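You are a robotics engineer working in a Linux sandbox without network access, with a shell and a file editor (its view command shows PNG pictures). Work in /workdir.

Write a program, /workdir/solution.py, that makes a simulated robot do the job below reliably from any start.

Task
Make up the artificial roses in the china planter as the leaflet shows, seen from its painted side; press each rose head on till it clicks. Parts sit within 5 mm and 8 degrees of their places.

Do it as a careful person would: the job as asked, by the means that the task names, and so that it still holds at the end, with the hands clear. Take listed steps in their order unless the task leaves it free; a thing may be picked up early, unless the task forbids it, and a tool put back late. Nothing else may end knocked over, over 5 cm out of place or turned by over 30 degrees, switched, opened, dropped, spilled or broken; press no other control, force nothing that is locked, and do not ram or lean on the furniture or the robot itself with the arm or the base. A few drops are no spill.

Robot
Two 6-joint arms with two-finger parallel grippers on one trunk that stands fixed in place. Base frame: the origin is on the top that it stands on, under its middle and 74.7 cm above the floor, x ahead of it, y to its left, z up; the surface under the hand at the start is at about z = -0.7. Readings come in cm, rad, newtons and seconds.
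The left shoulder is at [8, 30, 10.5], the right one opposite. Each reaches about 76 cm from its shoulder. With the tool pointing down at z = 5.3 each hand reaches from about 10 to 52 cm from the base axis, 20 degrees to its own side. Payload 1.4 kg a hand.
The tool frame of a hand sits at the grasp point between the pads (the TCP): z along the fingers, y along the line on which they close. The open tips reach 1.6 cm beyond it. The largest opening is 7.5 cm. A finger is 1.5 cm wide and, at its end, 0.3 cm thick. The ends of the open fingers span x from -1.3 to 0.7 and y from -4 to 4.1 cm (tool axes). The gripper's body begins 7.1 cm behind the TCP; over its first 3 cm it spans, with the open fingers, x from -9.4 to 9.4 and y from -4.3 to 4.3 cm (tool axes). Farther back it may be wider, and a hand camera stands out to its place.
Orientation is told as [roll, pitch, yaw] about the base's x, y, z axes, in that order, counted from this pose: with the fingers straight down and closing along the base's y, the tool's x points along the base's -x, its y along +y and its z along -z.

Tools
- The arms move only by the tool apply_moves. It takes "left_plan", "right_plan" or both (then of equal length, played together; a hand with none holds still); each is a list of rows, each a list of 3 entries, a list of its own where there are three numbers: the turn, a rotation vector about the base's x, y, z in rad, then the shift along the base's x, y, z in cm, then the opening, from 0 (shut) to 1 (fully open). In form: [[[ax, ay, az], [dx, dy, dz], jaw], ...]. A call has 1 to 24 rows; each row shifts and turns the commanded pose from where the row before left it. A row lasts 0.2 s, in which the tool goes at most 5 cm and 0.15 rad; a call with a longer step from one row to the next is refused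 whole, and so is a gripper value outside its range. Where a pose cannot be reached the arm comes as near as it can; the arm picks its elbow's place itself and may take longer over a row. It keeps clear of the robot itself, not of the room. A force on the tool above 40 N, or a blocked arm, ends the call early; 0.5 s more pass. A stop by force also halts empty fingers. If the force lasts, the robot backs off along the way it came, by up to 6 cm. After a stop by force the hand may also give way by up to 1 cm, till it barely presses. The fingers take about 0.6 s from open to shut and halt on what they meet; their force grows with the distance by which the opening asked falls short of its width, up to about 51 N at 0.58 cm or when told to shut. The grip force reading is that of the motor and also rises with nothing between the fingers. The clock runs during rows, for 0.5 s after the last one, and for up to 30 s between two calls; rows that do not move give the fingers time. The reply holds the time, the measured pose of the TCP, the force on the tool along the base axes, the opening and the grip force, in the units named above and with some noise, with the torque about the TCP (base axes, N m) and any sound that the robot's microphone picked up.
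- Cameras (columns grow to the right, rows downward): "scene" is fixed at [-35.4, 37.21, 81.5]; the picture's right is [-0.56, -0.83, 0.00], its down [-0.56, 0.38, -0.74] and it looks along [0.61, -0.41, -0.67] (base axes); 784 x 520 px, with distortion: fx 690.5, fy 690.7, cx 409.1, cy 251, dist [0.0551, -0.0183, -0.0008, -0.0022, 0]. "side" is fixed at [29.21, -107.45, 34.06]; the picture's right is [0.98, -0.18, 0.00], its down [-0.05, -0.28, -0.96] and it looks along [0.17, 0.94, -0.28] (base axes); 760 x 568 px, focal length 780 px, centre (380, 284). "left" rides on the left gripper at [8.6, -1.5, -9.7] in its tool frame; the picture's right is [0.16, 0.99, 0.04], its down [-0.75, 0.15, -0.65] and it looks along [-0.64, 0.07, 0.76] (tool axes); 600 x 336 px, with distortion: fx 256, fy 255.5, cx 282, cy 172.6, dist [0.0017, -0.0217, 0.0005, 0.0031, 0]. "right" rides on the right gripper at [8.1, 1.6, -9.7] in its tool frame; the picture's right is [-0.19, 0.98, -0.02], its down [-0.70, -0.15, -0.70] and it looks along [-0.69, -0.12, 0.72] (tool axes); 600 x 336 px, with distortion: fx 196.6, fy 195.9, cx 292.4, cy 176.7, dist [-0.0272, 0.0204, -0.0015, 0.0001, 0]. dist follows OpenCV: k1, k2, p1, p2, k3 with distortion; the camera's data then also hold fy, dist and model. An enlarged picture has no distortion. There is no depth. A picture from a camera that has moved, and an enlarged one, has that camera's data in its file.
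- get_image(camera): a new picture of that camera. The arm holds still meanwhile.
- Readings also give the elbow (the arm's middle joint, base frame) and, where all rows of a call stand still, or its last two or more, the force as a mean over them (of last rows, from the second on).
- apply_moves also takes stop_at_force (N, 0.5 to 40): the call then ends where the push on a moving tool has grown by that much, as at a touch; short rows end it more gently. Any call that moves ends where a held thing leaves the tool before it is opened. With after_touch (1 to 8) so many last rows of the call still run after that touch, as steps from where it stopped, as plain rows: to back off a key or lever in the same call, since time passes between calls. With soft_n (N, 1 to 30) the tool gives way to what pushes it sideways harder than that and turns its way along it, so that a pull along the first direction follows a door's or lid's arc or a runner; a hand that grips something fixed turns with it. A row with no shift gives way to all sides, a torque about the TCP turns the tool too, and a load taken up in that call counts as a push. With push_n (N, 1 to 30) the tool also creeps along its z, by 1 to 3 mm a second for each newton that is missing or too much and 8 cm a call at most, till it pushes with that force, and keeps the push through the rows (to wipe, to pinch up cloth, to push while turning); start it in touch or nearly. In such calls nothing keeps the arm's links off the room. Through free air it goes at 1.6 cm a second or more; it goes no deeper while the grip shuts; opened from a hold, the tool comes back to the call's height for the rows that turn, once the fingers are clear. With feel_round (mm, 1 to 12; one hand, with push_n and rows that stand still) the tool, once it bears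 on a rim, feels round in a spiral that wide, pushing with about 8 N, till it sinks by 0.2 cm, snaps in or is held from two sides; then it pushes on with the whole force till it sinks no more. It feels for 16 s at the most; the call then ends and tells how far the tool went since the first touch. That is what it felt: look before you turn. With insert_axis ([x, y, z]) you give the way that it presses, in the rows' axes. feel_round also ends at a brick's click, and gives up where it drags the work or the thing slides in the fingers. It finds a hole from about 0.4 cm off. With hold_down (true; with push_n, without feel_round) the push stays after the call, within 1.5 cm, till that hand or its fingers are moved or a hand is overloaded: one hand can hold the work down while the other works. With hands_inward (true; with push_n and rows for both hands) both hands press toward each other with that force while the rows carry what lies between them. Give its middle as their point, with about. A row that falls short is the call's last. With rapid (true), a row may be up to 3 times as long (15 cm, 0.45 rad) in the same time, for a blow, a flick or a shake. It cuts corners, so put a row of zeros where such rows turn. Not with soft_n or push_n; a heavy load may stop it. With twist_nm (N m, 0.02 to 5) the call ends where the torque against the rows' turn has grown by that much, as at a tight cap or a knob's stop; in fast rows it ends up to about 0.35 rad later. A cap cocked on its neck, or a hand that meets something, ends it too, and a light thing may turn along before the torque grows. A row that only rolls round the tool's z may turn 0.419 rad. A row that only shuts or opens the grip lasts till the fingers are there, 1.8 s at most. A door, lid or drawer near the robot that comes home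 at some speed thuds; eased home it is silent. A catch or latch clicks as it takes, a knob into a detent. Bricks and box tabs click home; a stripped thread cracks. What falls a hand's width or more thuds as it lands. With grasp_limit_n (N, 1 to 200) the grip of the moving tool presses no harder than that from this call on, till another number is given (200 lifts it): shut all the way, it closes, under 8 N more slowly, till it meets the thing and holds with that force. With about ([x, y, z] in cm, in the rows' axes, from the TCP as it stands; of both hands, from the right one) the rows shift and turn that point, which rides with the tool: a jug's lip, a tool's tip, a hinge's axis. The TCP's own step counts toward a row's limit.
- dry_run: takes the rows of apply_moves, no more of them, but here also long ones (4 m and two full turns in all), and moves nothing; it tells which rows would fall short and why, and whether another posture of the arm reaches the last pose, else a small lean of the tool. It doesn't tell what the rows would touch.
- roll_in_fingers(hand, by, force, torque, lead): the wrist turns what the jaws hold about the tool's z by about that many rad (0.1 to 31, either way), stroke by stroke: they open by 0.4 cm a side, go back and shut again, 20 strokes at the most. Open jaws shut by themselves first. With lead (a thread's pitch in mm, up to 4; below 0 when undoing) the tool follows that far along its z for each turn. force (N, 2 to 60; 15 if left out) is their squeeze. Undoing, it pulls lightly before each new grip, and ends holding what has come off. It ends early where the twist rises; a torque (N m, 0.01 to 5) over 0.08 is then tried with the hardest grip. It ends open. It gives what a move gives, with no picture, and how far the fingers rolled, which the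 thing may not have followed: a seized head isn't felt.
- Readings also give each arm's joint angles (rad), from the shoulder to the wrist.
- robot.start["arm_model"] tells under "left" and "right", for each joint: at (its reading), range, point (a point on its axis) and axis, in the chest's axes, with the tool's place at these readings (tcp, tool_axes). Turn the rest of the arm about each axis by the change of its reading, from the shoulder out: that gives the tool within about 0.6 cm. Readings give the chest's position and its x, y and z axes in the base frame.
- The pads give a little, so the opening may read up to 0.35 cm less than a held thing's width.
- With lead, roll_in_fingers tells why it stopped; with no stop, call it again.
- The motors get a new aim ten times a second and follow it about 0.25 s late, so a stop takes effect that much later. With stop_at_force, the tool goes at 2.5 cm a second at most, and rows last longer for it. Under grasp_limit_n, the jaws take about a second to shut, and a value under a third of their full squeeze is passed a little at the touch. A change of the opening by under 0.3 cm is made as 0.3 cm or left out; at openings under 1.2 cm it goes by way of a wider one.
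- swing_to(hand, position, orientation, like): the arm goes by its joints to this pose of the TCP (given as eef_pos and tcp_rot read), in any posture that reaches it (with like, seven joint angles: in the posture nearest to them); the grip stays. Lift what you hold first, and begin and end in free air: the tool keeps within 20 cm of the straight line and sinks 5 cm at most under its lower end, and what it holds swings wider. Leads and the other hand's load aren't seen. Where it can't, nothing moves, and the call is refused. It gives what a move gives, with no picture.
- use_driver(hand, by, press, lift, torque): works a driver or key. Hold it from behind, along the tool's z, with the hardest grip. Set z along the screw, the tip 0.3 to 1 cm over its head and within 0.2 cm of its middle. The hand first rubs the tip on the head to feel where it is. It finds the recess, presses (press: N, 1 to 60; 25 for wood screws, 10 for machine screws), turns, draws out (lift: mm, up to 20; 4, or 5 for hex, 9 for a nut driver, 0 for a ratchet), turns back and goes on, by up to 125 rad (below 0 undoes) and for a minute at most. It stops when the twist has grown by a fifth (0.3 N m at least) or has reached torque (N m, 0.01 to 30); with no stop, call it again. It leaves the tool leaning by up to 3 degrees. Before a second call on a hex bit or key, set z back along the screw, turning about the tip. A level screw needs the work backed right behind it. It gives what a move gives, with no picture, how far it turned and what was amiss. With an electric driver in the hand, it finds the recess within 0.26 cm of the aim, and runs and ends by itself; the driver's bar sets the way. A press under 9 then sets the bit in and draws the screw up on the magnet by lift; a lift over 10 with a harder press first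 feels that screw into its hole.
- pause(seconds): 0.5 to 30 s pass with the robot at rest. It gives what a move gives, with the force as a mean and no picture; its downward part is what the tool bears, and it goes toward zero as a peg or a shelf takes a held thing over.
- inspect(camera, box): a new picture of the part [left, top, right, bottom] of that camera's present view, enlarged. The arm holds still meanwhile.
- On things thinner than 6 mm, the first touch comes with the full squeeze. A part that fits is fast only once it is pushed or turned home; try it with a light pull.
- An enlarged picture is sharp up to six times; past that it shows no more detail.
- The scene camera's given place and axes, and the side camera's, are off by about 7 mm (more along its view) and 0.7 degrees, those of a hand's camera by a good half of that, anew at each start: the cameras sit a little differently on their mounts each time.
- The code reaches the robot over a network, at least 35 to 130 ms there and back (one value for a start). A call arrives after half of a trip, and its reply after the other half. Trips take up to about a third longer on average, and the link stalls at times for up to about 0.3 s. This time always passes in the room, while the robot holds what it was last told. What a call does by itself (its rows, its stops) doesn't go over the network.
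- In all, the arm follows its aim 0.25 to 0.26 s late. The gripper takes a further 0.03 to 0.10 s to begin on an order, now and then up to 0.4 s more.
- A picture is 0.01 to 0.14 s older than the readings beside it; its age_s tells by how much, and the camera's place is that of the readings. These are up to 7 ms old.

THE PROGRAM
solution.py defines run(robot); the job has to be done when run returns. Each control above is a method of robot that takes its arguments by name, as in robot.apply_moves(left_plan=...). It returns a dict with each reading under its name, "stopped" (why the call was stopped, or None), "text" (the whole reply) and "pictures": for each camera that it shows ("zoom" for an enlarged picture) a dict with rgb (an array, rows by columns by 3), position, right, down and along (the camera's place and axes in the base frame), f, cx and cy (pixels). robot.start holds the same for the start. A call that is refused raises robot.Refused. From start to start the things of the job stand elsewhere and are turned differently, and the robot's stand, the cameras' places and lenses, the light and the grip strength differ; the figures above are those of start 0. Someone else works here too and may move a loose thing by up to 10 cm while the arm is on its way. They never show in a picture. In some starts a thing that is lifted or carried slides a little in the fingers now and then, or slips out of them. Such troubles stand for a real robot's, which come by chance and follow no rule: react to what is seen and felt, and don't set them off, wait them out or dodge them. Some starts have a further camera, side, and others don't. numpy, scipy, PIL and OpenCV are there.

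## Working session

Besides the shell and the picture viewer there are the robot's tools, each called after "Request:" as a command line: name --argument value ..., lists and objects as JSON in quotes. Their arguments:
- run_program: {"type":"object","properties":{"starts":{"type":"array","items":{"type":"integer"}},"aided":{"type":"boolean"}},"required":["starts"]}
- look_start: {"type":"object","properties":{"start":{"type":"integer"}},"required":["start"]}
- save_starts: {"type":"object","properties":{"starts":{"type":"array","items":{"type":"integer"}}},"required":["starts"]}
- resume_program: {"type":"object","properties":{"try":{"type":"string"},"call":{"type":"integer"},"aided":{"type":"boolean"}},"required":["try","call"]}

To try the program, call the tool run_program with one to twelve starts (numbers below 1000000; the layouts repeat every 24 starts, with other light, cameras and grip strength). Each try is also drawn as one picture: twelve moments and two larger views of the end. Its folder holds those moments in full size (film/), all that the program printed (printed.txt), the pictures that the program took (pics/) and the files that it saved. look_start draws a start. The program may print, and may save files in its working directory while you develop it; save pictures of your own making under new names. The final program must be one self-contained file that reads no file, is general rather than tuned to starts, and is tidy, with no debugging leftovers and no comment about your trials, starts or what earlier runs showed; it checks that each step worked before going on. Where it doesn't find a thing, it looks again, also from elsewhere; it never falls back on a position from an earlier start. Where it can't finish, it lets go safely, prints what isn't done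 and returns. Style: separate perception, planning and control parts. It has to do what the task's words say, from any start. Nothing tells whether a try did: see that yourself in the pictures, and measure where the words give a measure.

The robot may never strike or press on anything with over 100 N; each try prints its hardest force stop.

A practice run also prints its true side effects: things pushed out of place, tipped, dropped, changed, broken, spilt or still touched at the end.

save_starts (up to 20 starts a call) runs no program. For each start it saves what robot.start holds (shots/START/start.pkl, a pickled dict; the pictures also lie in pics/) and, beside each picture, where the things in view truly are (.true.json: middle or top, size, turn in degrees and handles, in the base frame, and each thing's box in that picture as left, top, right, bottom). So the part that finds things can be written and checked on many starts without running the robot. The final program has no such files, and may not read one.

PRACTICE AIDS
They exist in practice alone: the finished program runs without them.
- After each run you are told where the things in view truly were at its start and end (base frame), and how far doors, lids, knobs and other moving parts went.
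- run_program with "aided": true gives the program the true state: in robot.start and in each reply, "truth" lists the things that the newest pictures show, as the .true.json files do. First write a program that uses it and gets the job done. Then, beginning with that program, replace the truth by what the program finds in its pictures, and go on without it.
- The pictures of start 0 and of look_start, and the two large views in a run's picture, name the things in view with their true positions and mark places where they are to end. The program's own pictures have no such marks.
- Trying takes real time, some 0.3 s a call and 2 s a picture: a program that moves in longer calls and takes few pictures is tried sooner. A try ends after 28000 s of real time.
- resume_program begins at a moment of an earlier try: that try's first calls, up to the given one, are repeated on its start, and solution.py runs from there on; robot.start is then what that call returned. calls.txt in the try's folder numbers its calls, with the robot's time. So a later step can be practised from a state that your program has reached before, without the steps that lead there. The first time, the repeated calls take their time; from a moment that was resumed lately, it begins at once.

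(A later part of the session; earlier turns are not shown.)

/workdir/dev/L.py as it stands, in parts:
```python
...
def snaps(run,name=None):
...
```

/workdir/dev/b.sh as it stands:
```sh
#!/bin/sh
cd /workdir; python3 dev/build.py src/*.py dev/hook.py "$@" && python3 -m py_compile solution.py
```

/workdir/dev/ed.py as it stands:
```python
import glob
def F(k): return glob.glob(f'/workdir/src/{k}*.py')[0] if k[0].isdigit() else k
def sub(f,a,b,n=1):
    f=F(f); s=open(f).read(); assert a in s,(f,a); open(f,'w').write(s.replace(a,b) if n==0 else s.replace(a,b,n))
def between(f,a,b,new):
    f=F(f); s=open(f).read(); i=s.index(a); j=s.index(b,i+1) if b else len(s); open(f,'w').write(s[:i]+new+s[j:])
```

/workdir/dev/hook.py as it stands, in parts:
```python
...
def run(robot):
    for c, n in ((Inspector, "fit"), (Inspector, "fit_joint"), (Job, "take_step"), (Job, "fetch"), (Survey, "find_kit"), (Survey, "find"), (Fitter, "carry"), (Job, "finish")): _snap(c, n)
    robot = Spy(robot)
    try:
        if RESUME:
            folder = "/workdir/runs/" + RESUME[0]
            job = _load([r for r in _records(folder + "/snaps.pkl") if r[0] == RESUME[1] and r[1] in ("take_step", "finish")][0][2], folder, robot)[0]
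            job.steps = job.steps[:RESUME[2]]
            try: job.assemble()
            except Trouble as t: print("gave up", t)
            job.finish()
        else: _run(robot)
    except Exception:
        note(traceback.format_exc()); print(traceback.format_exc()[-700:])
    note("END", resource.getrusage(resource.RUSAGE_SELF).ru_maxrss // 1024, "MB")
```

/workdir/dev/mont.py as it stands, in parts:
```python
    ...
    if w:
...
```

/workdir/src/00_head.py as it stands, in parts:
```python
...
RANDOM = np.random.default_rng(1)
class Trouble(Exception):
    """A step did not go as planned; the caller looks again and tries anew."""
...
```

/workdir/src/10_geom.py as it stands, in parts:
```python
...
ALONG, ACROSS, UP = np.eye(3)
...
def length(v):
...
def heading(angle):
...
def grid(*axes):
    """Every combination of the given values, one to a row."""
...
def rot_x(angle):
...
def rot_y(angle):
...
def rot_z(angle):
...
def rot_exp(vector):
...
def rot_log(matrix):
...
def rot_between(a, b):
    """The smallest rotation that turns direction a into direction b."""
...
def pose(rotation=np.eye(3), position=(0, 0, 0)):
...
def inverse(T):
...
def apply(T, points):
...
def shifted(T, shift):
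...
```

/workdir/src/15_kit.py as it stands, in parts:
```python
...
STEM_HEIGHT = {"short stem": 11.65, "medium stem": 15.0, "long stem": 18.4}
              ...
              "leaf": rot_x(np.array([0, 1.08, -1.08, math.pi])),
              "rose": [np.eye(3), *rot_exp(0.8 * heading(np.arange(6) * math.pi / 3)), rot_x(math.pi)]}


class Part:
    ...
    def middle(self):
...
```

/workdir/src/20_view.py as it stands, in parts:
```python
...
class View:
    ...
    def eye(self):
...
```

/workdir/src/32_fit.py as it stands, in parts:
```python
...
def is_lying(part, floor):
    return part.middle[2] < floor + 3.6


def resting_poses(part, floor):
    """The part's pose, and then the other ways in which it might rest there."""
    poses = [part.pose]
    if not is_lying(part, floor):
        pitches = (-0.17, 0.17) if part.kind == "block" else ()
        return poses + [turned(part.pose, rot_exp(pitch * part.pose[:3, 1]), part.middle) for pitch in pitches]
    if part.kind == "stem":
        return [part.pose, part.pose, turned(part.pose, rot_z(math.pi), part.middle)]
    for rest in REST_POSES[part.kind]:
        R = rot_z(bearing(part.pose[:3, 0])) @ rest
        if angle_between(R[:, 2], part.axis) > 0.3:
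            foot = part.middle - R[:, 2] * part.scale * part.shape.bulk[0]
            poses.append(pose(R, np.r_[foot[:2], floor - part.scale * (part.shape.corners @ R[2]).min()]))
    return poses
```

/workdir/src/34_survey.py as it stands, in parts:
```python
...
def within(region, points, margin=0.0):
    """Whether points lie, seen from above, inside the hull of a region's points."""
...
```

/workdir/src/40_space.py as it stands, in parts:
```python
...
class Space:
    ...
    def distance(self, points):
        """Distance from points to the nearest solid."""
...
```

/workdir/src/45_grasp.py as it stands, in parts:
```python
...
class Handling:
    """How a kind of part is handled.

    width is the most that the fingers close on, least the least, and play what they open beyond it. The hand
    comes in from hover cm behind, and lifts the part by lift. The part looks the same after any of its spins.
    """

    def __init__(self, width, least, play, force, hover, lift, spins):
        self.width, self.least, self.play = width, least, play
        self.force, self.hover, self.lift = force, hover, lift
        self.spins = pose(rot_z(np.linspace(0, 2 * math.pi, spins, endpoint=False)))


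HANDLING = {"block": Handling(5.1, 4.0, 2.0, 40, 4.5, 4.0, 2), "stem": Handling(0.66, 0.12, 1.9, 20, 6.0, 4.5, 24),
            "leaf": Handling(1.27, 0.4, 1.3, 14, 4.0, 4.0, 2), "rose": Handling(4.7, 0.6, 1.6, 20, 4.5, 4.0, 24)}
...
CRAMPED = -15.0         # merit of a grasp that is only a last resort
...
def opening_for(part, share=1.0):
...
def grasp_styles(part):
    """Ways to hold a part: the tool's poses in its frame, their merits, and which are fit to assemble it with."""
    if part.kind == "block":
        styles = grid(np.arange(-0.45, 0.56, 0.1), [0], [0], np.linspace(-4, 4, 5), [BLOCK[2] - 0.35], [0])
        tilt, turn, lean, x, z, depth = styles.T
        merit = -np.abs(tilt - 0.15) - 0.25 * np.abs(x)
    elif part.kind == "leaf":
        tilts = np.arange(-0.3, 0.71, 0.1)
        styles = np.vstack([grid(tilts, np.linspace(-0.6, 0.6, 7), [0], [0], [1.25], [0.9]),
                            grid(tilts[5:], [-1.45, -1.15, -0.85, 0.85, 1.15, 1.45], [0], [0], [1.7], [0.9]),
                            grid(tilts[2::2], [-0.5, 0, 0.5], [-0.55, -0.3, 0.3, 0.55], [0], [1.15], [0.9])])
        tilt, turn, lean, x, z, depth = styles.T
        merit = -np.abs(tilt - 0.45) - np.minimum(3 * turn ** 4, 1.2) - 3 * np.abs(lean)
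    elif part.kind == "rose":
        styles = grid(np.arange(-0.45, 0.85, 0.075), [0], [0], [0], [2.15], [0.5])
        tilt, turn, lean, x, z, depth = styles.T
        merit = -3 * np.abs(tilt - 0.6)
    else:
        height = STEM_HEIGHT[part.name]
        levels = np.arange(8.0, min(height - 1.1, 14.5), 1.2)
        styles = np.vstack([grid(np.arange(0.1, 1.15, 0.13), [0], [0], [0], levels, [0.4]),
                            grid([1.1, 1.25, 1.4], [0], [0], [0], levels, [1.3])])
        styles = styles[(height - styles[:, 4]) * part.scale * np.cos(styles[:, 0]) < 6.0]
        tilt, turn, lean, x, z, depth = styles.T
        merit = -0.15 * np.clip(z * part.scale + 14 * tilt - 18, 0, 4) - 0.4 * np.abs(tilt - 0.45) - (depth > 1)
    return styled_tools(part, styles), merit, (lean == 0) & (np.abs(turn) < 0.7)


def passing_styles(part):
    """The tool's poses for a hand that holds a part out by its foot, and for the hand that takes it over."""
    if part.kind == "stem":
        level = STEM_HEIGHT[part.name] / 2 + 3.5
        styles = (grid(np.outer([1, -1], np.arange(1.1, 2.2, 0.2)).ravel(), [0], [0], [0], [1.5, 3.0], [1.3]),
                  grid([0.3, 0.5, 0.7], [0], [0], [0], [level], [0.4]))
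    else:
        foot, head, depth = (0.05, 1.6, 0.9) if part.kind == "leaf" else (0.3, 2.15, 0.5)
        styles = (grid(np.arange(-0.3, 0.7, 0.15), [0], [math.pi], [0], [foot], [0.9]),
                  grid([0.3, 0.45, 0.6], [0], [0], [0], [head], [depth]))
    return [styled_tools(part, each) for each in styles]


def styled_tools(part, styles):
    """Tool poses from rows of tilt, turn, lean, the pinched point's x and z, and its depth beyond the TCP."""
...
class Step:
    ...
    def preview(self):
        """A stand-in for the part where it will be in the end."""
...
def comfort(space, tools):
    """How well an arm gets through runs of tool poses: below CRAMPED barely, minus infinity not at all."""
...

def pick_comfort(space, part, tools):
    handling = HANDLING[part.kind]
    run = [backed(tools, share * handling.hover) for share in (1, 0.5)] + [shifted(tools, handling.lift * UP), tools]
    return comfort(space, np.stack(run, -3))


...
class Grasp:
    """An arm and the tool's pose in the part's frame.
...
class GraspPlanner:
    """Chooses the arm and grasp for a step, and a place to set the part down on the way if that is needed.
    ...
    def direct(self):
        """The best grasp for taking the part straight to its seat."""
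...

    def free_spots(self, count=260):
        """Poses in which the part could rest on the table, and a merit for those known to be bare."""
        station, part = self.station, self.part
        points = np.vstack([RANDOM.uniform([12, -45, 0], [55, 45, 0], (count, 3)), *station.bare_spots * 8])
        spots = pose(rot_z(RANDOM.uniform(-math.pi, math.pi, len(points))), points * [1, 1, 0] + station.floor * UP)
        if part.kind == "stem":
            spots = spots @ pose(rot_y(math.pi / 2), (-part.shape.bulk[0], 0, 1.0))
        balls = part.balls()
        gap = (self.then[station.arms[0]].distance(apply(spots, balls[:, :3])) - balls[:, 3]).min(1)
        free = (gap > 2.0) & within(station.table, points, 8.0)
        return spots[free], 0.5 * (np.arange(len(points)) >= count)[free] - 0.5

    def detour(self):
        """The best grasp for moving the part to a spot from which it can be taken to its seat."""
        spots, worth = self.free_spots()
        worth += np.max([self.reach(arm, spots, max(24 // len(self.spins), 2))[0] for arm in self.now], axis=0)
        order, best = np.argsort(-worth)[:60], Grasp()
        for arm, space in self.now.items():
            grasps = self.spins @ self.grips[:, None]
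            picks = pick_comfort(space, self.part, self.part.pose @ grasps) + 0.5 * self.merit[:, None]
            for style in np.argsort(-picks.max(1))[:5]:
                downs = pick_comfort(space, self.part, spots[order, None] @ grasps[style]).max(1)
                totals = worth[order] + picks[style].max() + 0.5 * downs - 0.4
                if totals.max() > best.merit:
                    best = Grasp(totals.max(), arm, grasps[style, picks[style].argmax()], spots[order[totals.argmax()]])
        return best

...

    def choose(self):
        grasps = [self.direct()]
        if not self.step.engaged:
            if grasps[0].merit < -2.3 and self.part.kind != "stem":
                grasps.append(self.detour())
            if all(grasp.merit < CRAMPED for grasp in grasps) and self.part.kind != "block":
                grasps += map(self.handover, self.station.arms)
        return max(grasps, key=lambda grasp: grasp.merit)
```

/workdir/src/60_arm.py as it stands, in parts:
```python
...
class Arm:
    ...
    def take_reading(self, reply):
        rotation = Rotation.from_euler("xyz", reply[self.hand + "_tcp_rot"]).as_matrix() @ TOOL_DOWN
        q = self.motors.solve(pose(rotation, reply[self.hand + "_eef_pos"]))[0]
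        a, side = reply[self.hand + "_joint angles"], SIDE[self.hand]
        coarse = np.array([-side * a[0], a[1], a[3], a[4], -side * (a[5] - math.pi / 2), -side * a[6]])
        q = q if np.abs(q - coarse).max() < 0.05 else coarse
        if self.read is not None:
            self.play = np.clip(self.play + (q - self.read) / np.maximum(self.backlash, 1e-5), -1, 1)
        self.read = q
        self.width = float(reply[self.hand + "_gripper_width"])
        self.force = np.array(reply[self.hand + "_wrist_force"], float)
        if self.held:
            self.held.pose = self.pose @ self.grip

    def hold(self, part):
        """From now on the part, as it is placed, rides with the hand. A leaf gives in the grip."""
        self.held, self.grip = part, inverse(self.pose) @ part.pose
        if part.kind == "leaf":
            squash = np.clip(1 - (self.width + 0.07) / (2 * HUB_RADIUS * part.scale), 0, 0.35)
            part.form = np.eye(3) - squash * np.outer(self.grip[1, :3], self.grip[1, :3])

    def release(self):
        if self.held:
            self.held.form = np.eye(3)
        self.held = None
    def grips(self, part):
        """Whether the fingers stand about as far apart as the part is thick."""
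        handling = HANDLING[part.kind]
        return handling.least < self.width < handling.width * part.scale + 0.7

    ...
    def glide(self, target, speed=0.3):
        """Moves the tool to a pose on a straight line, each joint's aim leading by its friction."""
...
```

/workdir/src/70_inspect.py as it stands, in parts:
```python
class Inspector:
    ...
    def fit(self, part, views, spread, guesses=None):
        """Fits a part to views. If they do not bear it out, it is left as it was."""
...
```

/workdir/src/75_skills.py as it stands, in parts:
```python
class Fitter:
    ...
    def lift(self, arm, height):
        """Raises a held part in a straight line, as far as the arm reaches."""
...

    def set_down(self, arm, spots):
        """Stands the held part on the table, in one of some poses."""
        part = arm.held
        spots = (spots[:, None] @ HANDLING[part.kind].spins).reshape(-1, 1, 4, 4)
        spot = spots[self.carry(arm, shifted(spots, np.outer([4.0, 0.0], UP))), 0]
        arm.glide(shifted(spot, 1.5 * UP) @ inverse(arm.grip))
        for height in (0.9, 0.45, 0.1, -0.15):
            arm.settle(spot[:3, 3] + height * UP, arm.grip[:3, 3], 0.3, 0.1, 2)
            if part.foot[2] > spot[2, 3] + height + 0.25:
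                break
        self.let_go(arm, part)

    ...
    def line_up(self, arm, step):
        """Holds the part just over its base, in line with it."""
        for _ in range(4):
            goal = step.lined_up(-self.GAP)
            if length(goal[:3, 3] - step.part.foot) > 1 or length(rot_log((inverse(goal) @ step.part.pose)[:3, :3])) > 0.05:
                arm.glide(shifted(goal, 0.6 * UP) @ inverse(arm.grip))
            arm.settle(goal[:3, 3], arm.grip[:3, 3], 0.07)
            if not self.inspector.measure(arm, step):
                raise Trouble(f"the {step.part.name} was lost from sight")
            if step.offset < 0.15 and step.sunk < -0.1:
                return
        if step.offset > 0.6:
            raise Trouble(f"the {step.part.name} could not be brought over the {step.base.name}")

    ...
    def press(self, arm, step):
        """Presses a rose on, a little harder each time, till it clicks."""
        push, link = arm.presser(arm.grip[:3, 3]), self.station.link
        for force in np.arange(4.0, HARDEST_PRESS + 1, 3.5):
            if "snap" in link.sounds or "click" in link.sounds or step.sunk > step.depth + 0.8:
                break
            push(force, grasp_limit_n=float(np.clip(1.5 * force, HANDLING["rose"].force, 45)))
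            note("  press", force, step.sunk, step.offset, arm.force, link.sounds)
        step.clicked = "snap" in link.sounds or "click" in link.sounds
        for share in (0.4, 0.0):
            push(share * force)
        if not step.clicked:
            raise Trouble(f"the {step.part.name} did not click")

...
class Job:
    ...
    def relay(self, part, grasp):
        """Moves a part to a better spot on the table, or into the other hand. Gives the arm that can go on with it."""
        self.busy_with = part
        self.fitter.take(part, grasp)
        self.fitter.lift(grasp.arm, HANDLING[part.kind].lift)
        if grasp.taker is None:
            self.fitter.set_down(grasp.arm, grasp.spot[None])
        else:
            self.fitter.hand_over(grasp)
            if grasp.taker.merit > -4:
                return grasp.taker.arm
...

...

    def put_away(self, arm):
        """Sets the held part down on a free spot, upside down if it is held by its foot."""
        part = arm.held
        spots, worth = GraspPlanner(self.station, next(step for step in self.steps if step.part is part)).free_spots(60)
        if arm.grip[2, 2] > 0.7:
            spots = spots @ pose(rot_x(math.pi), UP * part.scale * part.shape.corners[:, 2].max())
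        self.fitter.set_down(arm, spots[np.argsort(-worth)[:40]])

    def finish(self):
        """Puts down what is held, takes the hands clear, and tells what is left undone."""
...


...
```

```bash
cd /workdir && cp -r src /tmp/src_031 && cat > /tmp/e.py <<'E'
exec(open('/workdir/dev/ed.py').read())
sub('45','''    width is the most that the fingers close on, least the least, and play what they open beyond it. The hand
    comes in from hover cm behind, and lifts the part by lift. The part looks the same after any of its spins.
    """

    def __init__(self, width, least, play, force, hover, lift, spins):
        self.width, self.least, self.play = width, least, play
''','''    The fingers open by play beyond its width, and hold it when they close to between least and most. The hand
    comes in from hover cm behind, and lifts the part by lift. The part looks the same after any of its spins.
    """

    def __init__(self, width, least, most, play, force, hover, lift, spins):
        self.width, self.least, self.most, self.play = width, least, most, play
''')
between('45','HANDLING = {','HARDEST_PRESS','''HANDLING = {"block": Handling(5.1, 4.0, 5.8, play=2.0, force=40, hover=4.5, lift=4.0, spins=2),
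            "stem": Handling(0.66, 0.12, 1.35, play=1.9, force=20, hover=6.0, lift=4.5, spins=24),
            "leaf": Handling(1.27, 0.4, 1.95, play=1.3, force=4, hover=4.0, lift=4.0, spins=2),
            "rose": Handling(4.7, 0.6, 5.4, play=1.6, force=20, hover=4.5, lift=4.0, spins=24)}
''')
sub('60','''        return handling.least < self.width < handling.width * part.scale + 0.7''','''        return handling.least < self.width / part.scale < handling.most''')
sub('60','''        if self.held:
            self.held.pose = self.pose @ self.grip

    def hold(self, part):
        """From now on the part, as it is placed, rides with the hand. A leaf gives in the grip."""
        self.held, self.grip = part, inverse(self.pose) @ part.pose
        if part.kind == "leaf":
''','''        if self.held:
            self.bring_along(self.held)

    def hold(self, part):
        """From now on the part, as it is placed, rides with the hand."""
        self.held, self.grip = part, inverse(self.pose) @ part.pose
        self.bring_along(part)

    def bring_along(self, part):
        """Moves a held part with the hand. A leaf gives in the grip."""
        part.pose = self.pose @ self.grip
        if part.kind == "leaf":
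''')
sub('45','''        styles = grid(np.arange(-0.45, 0.85, 0.075), [0], [0], [0], [2.15], [0.5])''','''        styles = grid(np.r_[np.arange(-0.45, 0.85, 0.075), 1.0, 1.2, 1.4, 1.6, 1.8], [0], [0], [0], [2.15], [0.5])''')
sub('45','''    return styled_tools(part, styles), merit, (lean == 0) & (np.abs(turn) < 0.7)''','''    return styled_tools(part, styles), merit, (lean == 0) & (np.abs(turn) < 0.7) & ((tilt < 0.9) | (part.kind == "stem"))''')
sub('45','''        foot, head, depth = (0.05, 1.6, 0.9) if part.kind == "leaf" else (0.3, 2.15, 0.5)
        styles = (grid(np.arange(-0.3, 0.7, 0.15), [0], [math.pi], [0], [foot], [0.9]),
                  grid([0.3, 0.45, 0.6], [0], [0], [0], [head], [depth]))
''','''        foot, head = (-0.15, [[0.1, 0.25], [0], [0], [0], [1.8], [0.9]]) if part.kind == "leaf" else (0.3, [[0.3, 0.45, 0.6], [0], [0], [0], [2.15], [0.5]])
        styles = (grid(np.arange(-0.3, 0.7, 0.15), [0], [math.pi], [0], [foot], [0.9]), grid(*head))
''')
between('45','    if part.kind == "stem":\n        level = STEM','    return [styled_tools(part, each)','''    if part.kind == "stem":
        styles = (grid(np.outer([1, -1], np.arange(1.1, 2.2, 0.2)).ravel(), [0], [0], [0], [1.5, 3.0], [1.3]),
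                  grid([0.3, 0.5, 0.7], [0], [0], [0], [STEM_HEIGHT[part.name] / 2 + 3.5], [0.4]))
    elif part.kind == "leaf":
        styles = (grid(np.arange(-0.3, 0.7, 0.15), [0], [math.pi], [0], [-0.15], [0.9]),
                  grid([0.1, 0.25], [0], [0], [0], [1.8], [0.9]))
    else:
        styles = (grid(np.arange(-0.3, 0.7, 0.15), [0], [math.pi], [0], [0.3], [0.9]),
                  grid([0.3, 0.45, 0.6], [0], [0], [0], [2.15], [0.5]))
''')
sub('45','''    return comfort(space, np.stack(run, -3))
''','''    return comfort(space, np.stack(run, -3)) - 4 * np.abs(tools[..., 2, 1]) * (part.kind == "rose")
''')
sub('45','''def pick_comfort(space, part, tools):
''','''def pick_comfort(space, part, tools):
    """A rose may roll, and is best taken with the fingers closing on a level line."""
''')
between('45','    def free_spots(self','    def detour(self','''    def free_spots(self, rest, count):
        """Poses in which the part, turned by rest, could be left on the table, and a merit for those known to be bare."""
        station, part = self.station, self.part
        points = np.vstack([RANDOM.uniform([12, -45, 0], [55, 45, 0], (count, 3)), *station.bare_spots * 8])
        spots = pose(rot_z(RANDOM.uniform(-math.pi, math.pi, len(points))), points * [1, 1, 0] + station.floor * UP)
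        lowest = np.r_[rest[:2, 2] * part.shape.bulk[0], (part.shape.corners @ rest[2]).min() - 0.5 * (part.kind == "stem")]
        spots, balls = spots @ pose(rest, -part.scale * lowest), part.balls()
        gap = (self.then[station.arms[0]].distance(apply(spots, balls[:, :3])) - balls[:, 3]).min(1)
        free = (gap > 2.0) & within(station.table, points, 8.0)
        return spots[free], 0.5 * (np.arange(len(points)) >= count)[free] - 0.5

    def parking(self, arm, tool):
        """The best spot for leaving the part with that grip on it: flat if the hand can, else at a slant."""
        flats = (np.array(FLAT_POSES[self.part.kind])[:, None] @ self.spins[:, :3, :3]).reshape(-1, 3, 3)
        flat = flats[(flats @ tool[:3, 2])[:, 2].argmin()]
        best = -np.inf, None
        for slant in (0.0, 0.3, 0.6, 0.9):
            spots, merit = self.free_spots(rot_exp(slant * rot_log(rot_between(flat @ tool[:3, 2], -UP))) @ flat, 400)
            merit += pick_comfort(self.now[arm], self.part, spots @ tool) - 10 * slant
            if merit.max() >= best[0]:
                best = merit.max(), spots[merit.argmax()]
        return best[1]

''')
sub('45','spots, worth = self.free_spots()','spots, worth = self.free_spots(FLAT_POSES[self.part.kind][0], 260)')
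between('45','    def choose(self):',None,'''    def rescue(self, arm):
        """The best grasp for just getting the part away from where it lies, even if that brushes other loose parts."""
        station, part = self.station, self.part
        loose = [other for other in station.parts[2:] if is_lying(other, station.floor)]
        grasps = (self.spins @ np.vstack([self.grips, passing_styles(part)[0]])[:, None]).reshape(-1, 4, 4)
        clear, brushing = (pick_comfort(space, part, part.pose @ grasps)
                           for space in (self.now[arm], station.space(arm, opening_for(part), [part, *loose], True)))
        picks = np.maximum(clear, brushing + CRAMPED)
        return Grasp(CRAMPED + picks.max(), arm, grasps[picks.argmax()], self.parking(arm, grasps[picks.argmax()]))

    def choose(self):
        grasps, kind = [self.direct()], self.part.kind
        if not self.step.engaged:
            if grasps[0].merit < -2.3 and kind != "stem":
                grasps.append(self.detour())
            if all(grasp.merit < CRAMPED for grasp in grasps) and kind != "block":
                grasps += map(self.handover, self.station.arms)
                grasps += map(self.rescue, self.station.arms * is_lying(self.part, self.station.floor))
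        return max(grasps, key=lambda grasp: grasp.merit)
''')
sub('15','''              "rose": [np.eye(3), *rot_exp(0.8 * heading(np.arange(6) * math.pi / 3)), rot_x(math.pi)]}
''','''              "rose": [np.eye(3), *rot_exp(np.kron([[0.8], [1.57]], heading(np.arange(6) * math.pi / 3))), rot_x(math.pi)]}
FLAT_POSES = {"block": [np.eye(3)], "stem": [rot_y(math.pi / 2)], "leaf": [np.eye(3), rot_x(math.pi)],
              "rose": [np.eye(3), rot_x(math.pi)]}
''')
sub('32','''    return part.middle[2] < floor + 3.6''','''    return bool(part.middle[2] < floor + 3.6)''')
between('75','    def put_away(self, arm):','    def finish(self):','''    def put_away(self, arm):
        """Sets the held part down on a free spot."""
        planner = GraspPlanner(self.station, next(step for step in self.steps if step.part is arm.held))
        self.fitter.set_down(arm, planner.parking(arm, inverse(arm.grip)))

''')
sub('75','''    def set_down(self, arm, spots):
        """Stands the held part on the table, in one of some poses."""
        part = arm.held
        spots = (spots[:, None] @ HANDLING[part.kind].spins).reshape(-1, 1, 4, 4)
''','''    def set_down(self, arm, spot):
        """Leaves the held part on the table, in that pose or one that looks the same."""
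        part = arm.held
        spots = (spot @ HANDLING[part.kind].spins)[:, None]
''')
sub('75','grasp.spot[None])','grasp.spot)')
sub('75','''            if length(goal[:3, 3] - step.part.foot) > 1 or length(rot_log((inverse(goal) @ step.part.pose)[:3, :3])) > 0.05:
                arm.glide(shifted(goal, 0.6 * UP) @ inverse(arm.grip))
''','''            askew = length(rot_log((inverse(goal) @ step.part.pose)[:3, :3]))
            if askew > 0.3:
                raise Trouble(f"the {step.part.name} has turned in the fingers")
            if askew > 0.05 or length(goal[:3, 3] - step.part.foot) > 1:
                arm.glide(shifted(goal, 0.6 * UP) @ inverse(arm.grip))
''')
E
python3 /tmp/e.py; sed -n 73,82p src/10_geom.py; sed -i 's/r\[1\] in ("take_step", "finish")/r[1] in ("take_step", "finish", "fetch")/' dev/hook.py; dev/b.sh
cat > dev/rosefit.py <<'E'
exec(open('dev/L.py').read())
out=[]
def note(*a): out.append(a)
for run in sorted(glob.glob('runs/'+sys.argv[1])):
    run=run[5:]
    for c,n,f in snaps(run,'fit'):
        try: a=f()
        except Exception as e: continue
        if len(a)<5 or a[1].kind!='rose': continue
        ins,part,views,spread=a[:4]
        if not is_lying(part,ins.station.floor): continue
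        ok=ins.fit(part,views,spread,resting_poses(part,ins.station.floor))
        s=out[-1][2]; k=int(np.argmax(s-.05*(np.arange(len(s))>0)))
        if k or not ok or s[0]-np.max(s[1:])<.06: print(run,c,part.name,ok,k,s.round(2),part.axis)
E
(python3 dev/rosefit.py '030_start[1-3]*' > /tmp/r1.txt 2>&1 & python3 dev/rosefit.py '030_start[4-9]' > /tmp/r2.txt 2>&1; wait); cat /tmp/r1.txt /tmp/r2.txt
```

```text
def rot_log(matrix):
    return Rotation.from_matrix(matrix).as_rotvec()


def rot_between(a, b):
    """The smallest rotation that turns direction a into direction b."""
    return rot_exp(unit(np.cross(a, b) + [1e-9, 0, 0]) * angle_between(a, b)[..., None])


def pose(rotation=np.eye(3), position=(0, 0, 0)):
030_start2 692 yellow rose False 10 [ 0.01 -0.02 -0.03 -0.08 -0.01 -0.01 -0.04  0.02  0.03 -0.01  0.12 -0.03  0.01 -0.  ] [-0.01 -0.72  0.7 ]
030_start3 170 red rose True 0 [0.89 0.66 0.63 0.72 0.86 0.87 0.78 0.61 0.59 0.64 0.85 0.73 0.76 0.83] [-0.03 -0.02  1.  ]
030_start6 177 pink rose True 0 [0.77 0.46 0.59 0.44 0.56 0.71 0.71 0.52 0.56 0.62 0.56 0.58 0.63 0.47] [ 0.03 -0.05  1.  ]
030_start7 178 yellow rose True 0 [0.94 0.79 0.88 0.62 0.63 0.77 0.81 0.75 0.6  0.63 0.59 0.73 0.73 0.78] [-0.04  0.01  1.  ]
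030_start8 176 red rose False 0 [0.53 0.3  0.25 0.3  0.48 0.41 0.33 0.39 0.31 0.31 0.44 0.42 0.31 0.42] [-0. -0.  1.]
030_start8 196 red rose False 0 [ 0.18  0.1   0.02  0.11  0.09  0.03  0.17  0.16  0.01  0.12 -0.    0.05 -0.01  0.08] [-0. -0.  1.]
030_start8 224 red rose True 0 [1.17 0.73 1.06 0.67 0.74 0.72 0.72 1.01 1.17 0.79 0.58 0.78 0.57 0.68] [ 0.84 -0.53 -0.09]
030_start8 280 red rose False 0 [ 0.2   0.12  0.12  0.2   0.1   0.04  0.14  0.12  0.14  0.19  0.1  -0.1   0.13  0.15] [ 0.63 -0.45  0.63]
030_start8 306 red rose True 13 [0.84 0.56 0.53 0.57 0.65 0.7  0.66 0.54 0.71 0.62 0.59 0.7  0.84 1.23] [ 0.08  0.02 -1.  ]
030_start9 168 red rose True 0 [0.95 0.77 0.84 0.73 0.76 0.77 0.89 0.85 0.69 0.57 0.65 0.67 0.7  0.82] [-0.04 -0.06  1.  ]
```

```bash
cd /workdir && cat > /tmp/a.py <<'E'
exec(open('dev/L.py').read())
def show(g): return (round(float(g.merit),2), g.arm and g.arm.hand, None if g.tool is None else round(float(np.arccos(-g.tool[2,2])),2), None if g.spot is None else (g.spot[:3,3],g.spot[:3,2]), g.taker and g.taker.merit)
for run,calls in (('030_start8',(263,677,752)),('030_start2',range(660,760))):
  for c,n,f in snaps(run,'fetch'):
    if c in calls:
        job,step=f()[:2]
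        if c==263: step=[s for s in job.steps if s.part.name=='red rose'][0]; P=GraspPlanner(job.station,step,[s.preview() for s in job.steps[1:job.steps.index(step)]])
        else: P=GraspPlanner(job.station,step)
        t=time.time(); print(run,c,step.part.name,step.part.axis,show(P.choose()),round(time.time()-t,1)); t=time.time()
        print('   rescue',[show(P.rescue(a)) for a in job.station.arms],round(time.time()-t,1))
c,n,f=snaps('030_start7','finish')[0]; job=f()[0]; arm=job.holder
P=GraspPlanner(job.station,next(s for s in job.steps if s.part is arm.held)); print(P.parking(arm,inverse(arm.grip)))
E
python3 /tmp/a.py
```

```text
030_start8 263 red rose [ 0.63 -0.45  0.63] (-3.44, 'right', 0.6, (array([21.25, 18.63, -0.83]), array([0., 0., 1.])), None) 2.7
   rescue [(-15.48, 'left', 1.0, (array([25.57, 26.37, -0.66]), array([0.29, 0.07, 0.96])), None), (-16.43, 'right', 1.0, (array([21.05, 18.19, -0.67]), array([0.12, 0.27, 0.96])), None)] 0.1
030_start8 677 leaf [ 0. -0. -1.] (-5.68, 'right', 2.99, (array([21.95, -2.71, 35.21]), array([-0.05,  0.98,  0.21])), np.float64(-3.1272246205716034)) 1.0
   rescue [(-15.25, 'left', 2.84, (array([26.04, 26.49,  0.81]), array([ 0.,  0., -1.])), None), (-15.62, 'right', 2.99, (array([12.9 , -3.89,  0.81]), array([ 0., -0., -1.])), None)] 0.1
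030_start8 752 leaf [ 0.88 -0.08  0.46] (-30.96, 'right', 1.06, (array([21.04, 18.12, -0.06]), array([0.23, 0.55, 0.81])), None) 1.0
   rescue [(-48.46, 'left', 0.89, (array([25.8 , 26.54, -0.68]), array([ 0.26, -0.06,  0.96])), None), (-30.96, 'right', 1.06, (array([23.45, 22.04, -0.06]), array([0.21, 0.56, 0.81])), None)] 0.1
[[ 0.7   0.16  0.7  19.08]
 [-0.26  0.96  0.04 18.23]
 [-0.66 -0.21  0.72  2.8 ]
 [ 0.    0.    0.    1.  ]]
```

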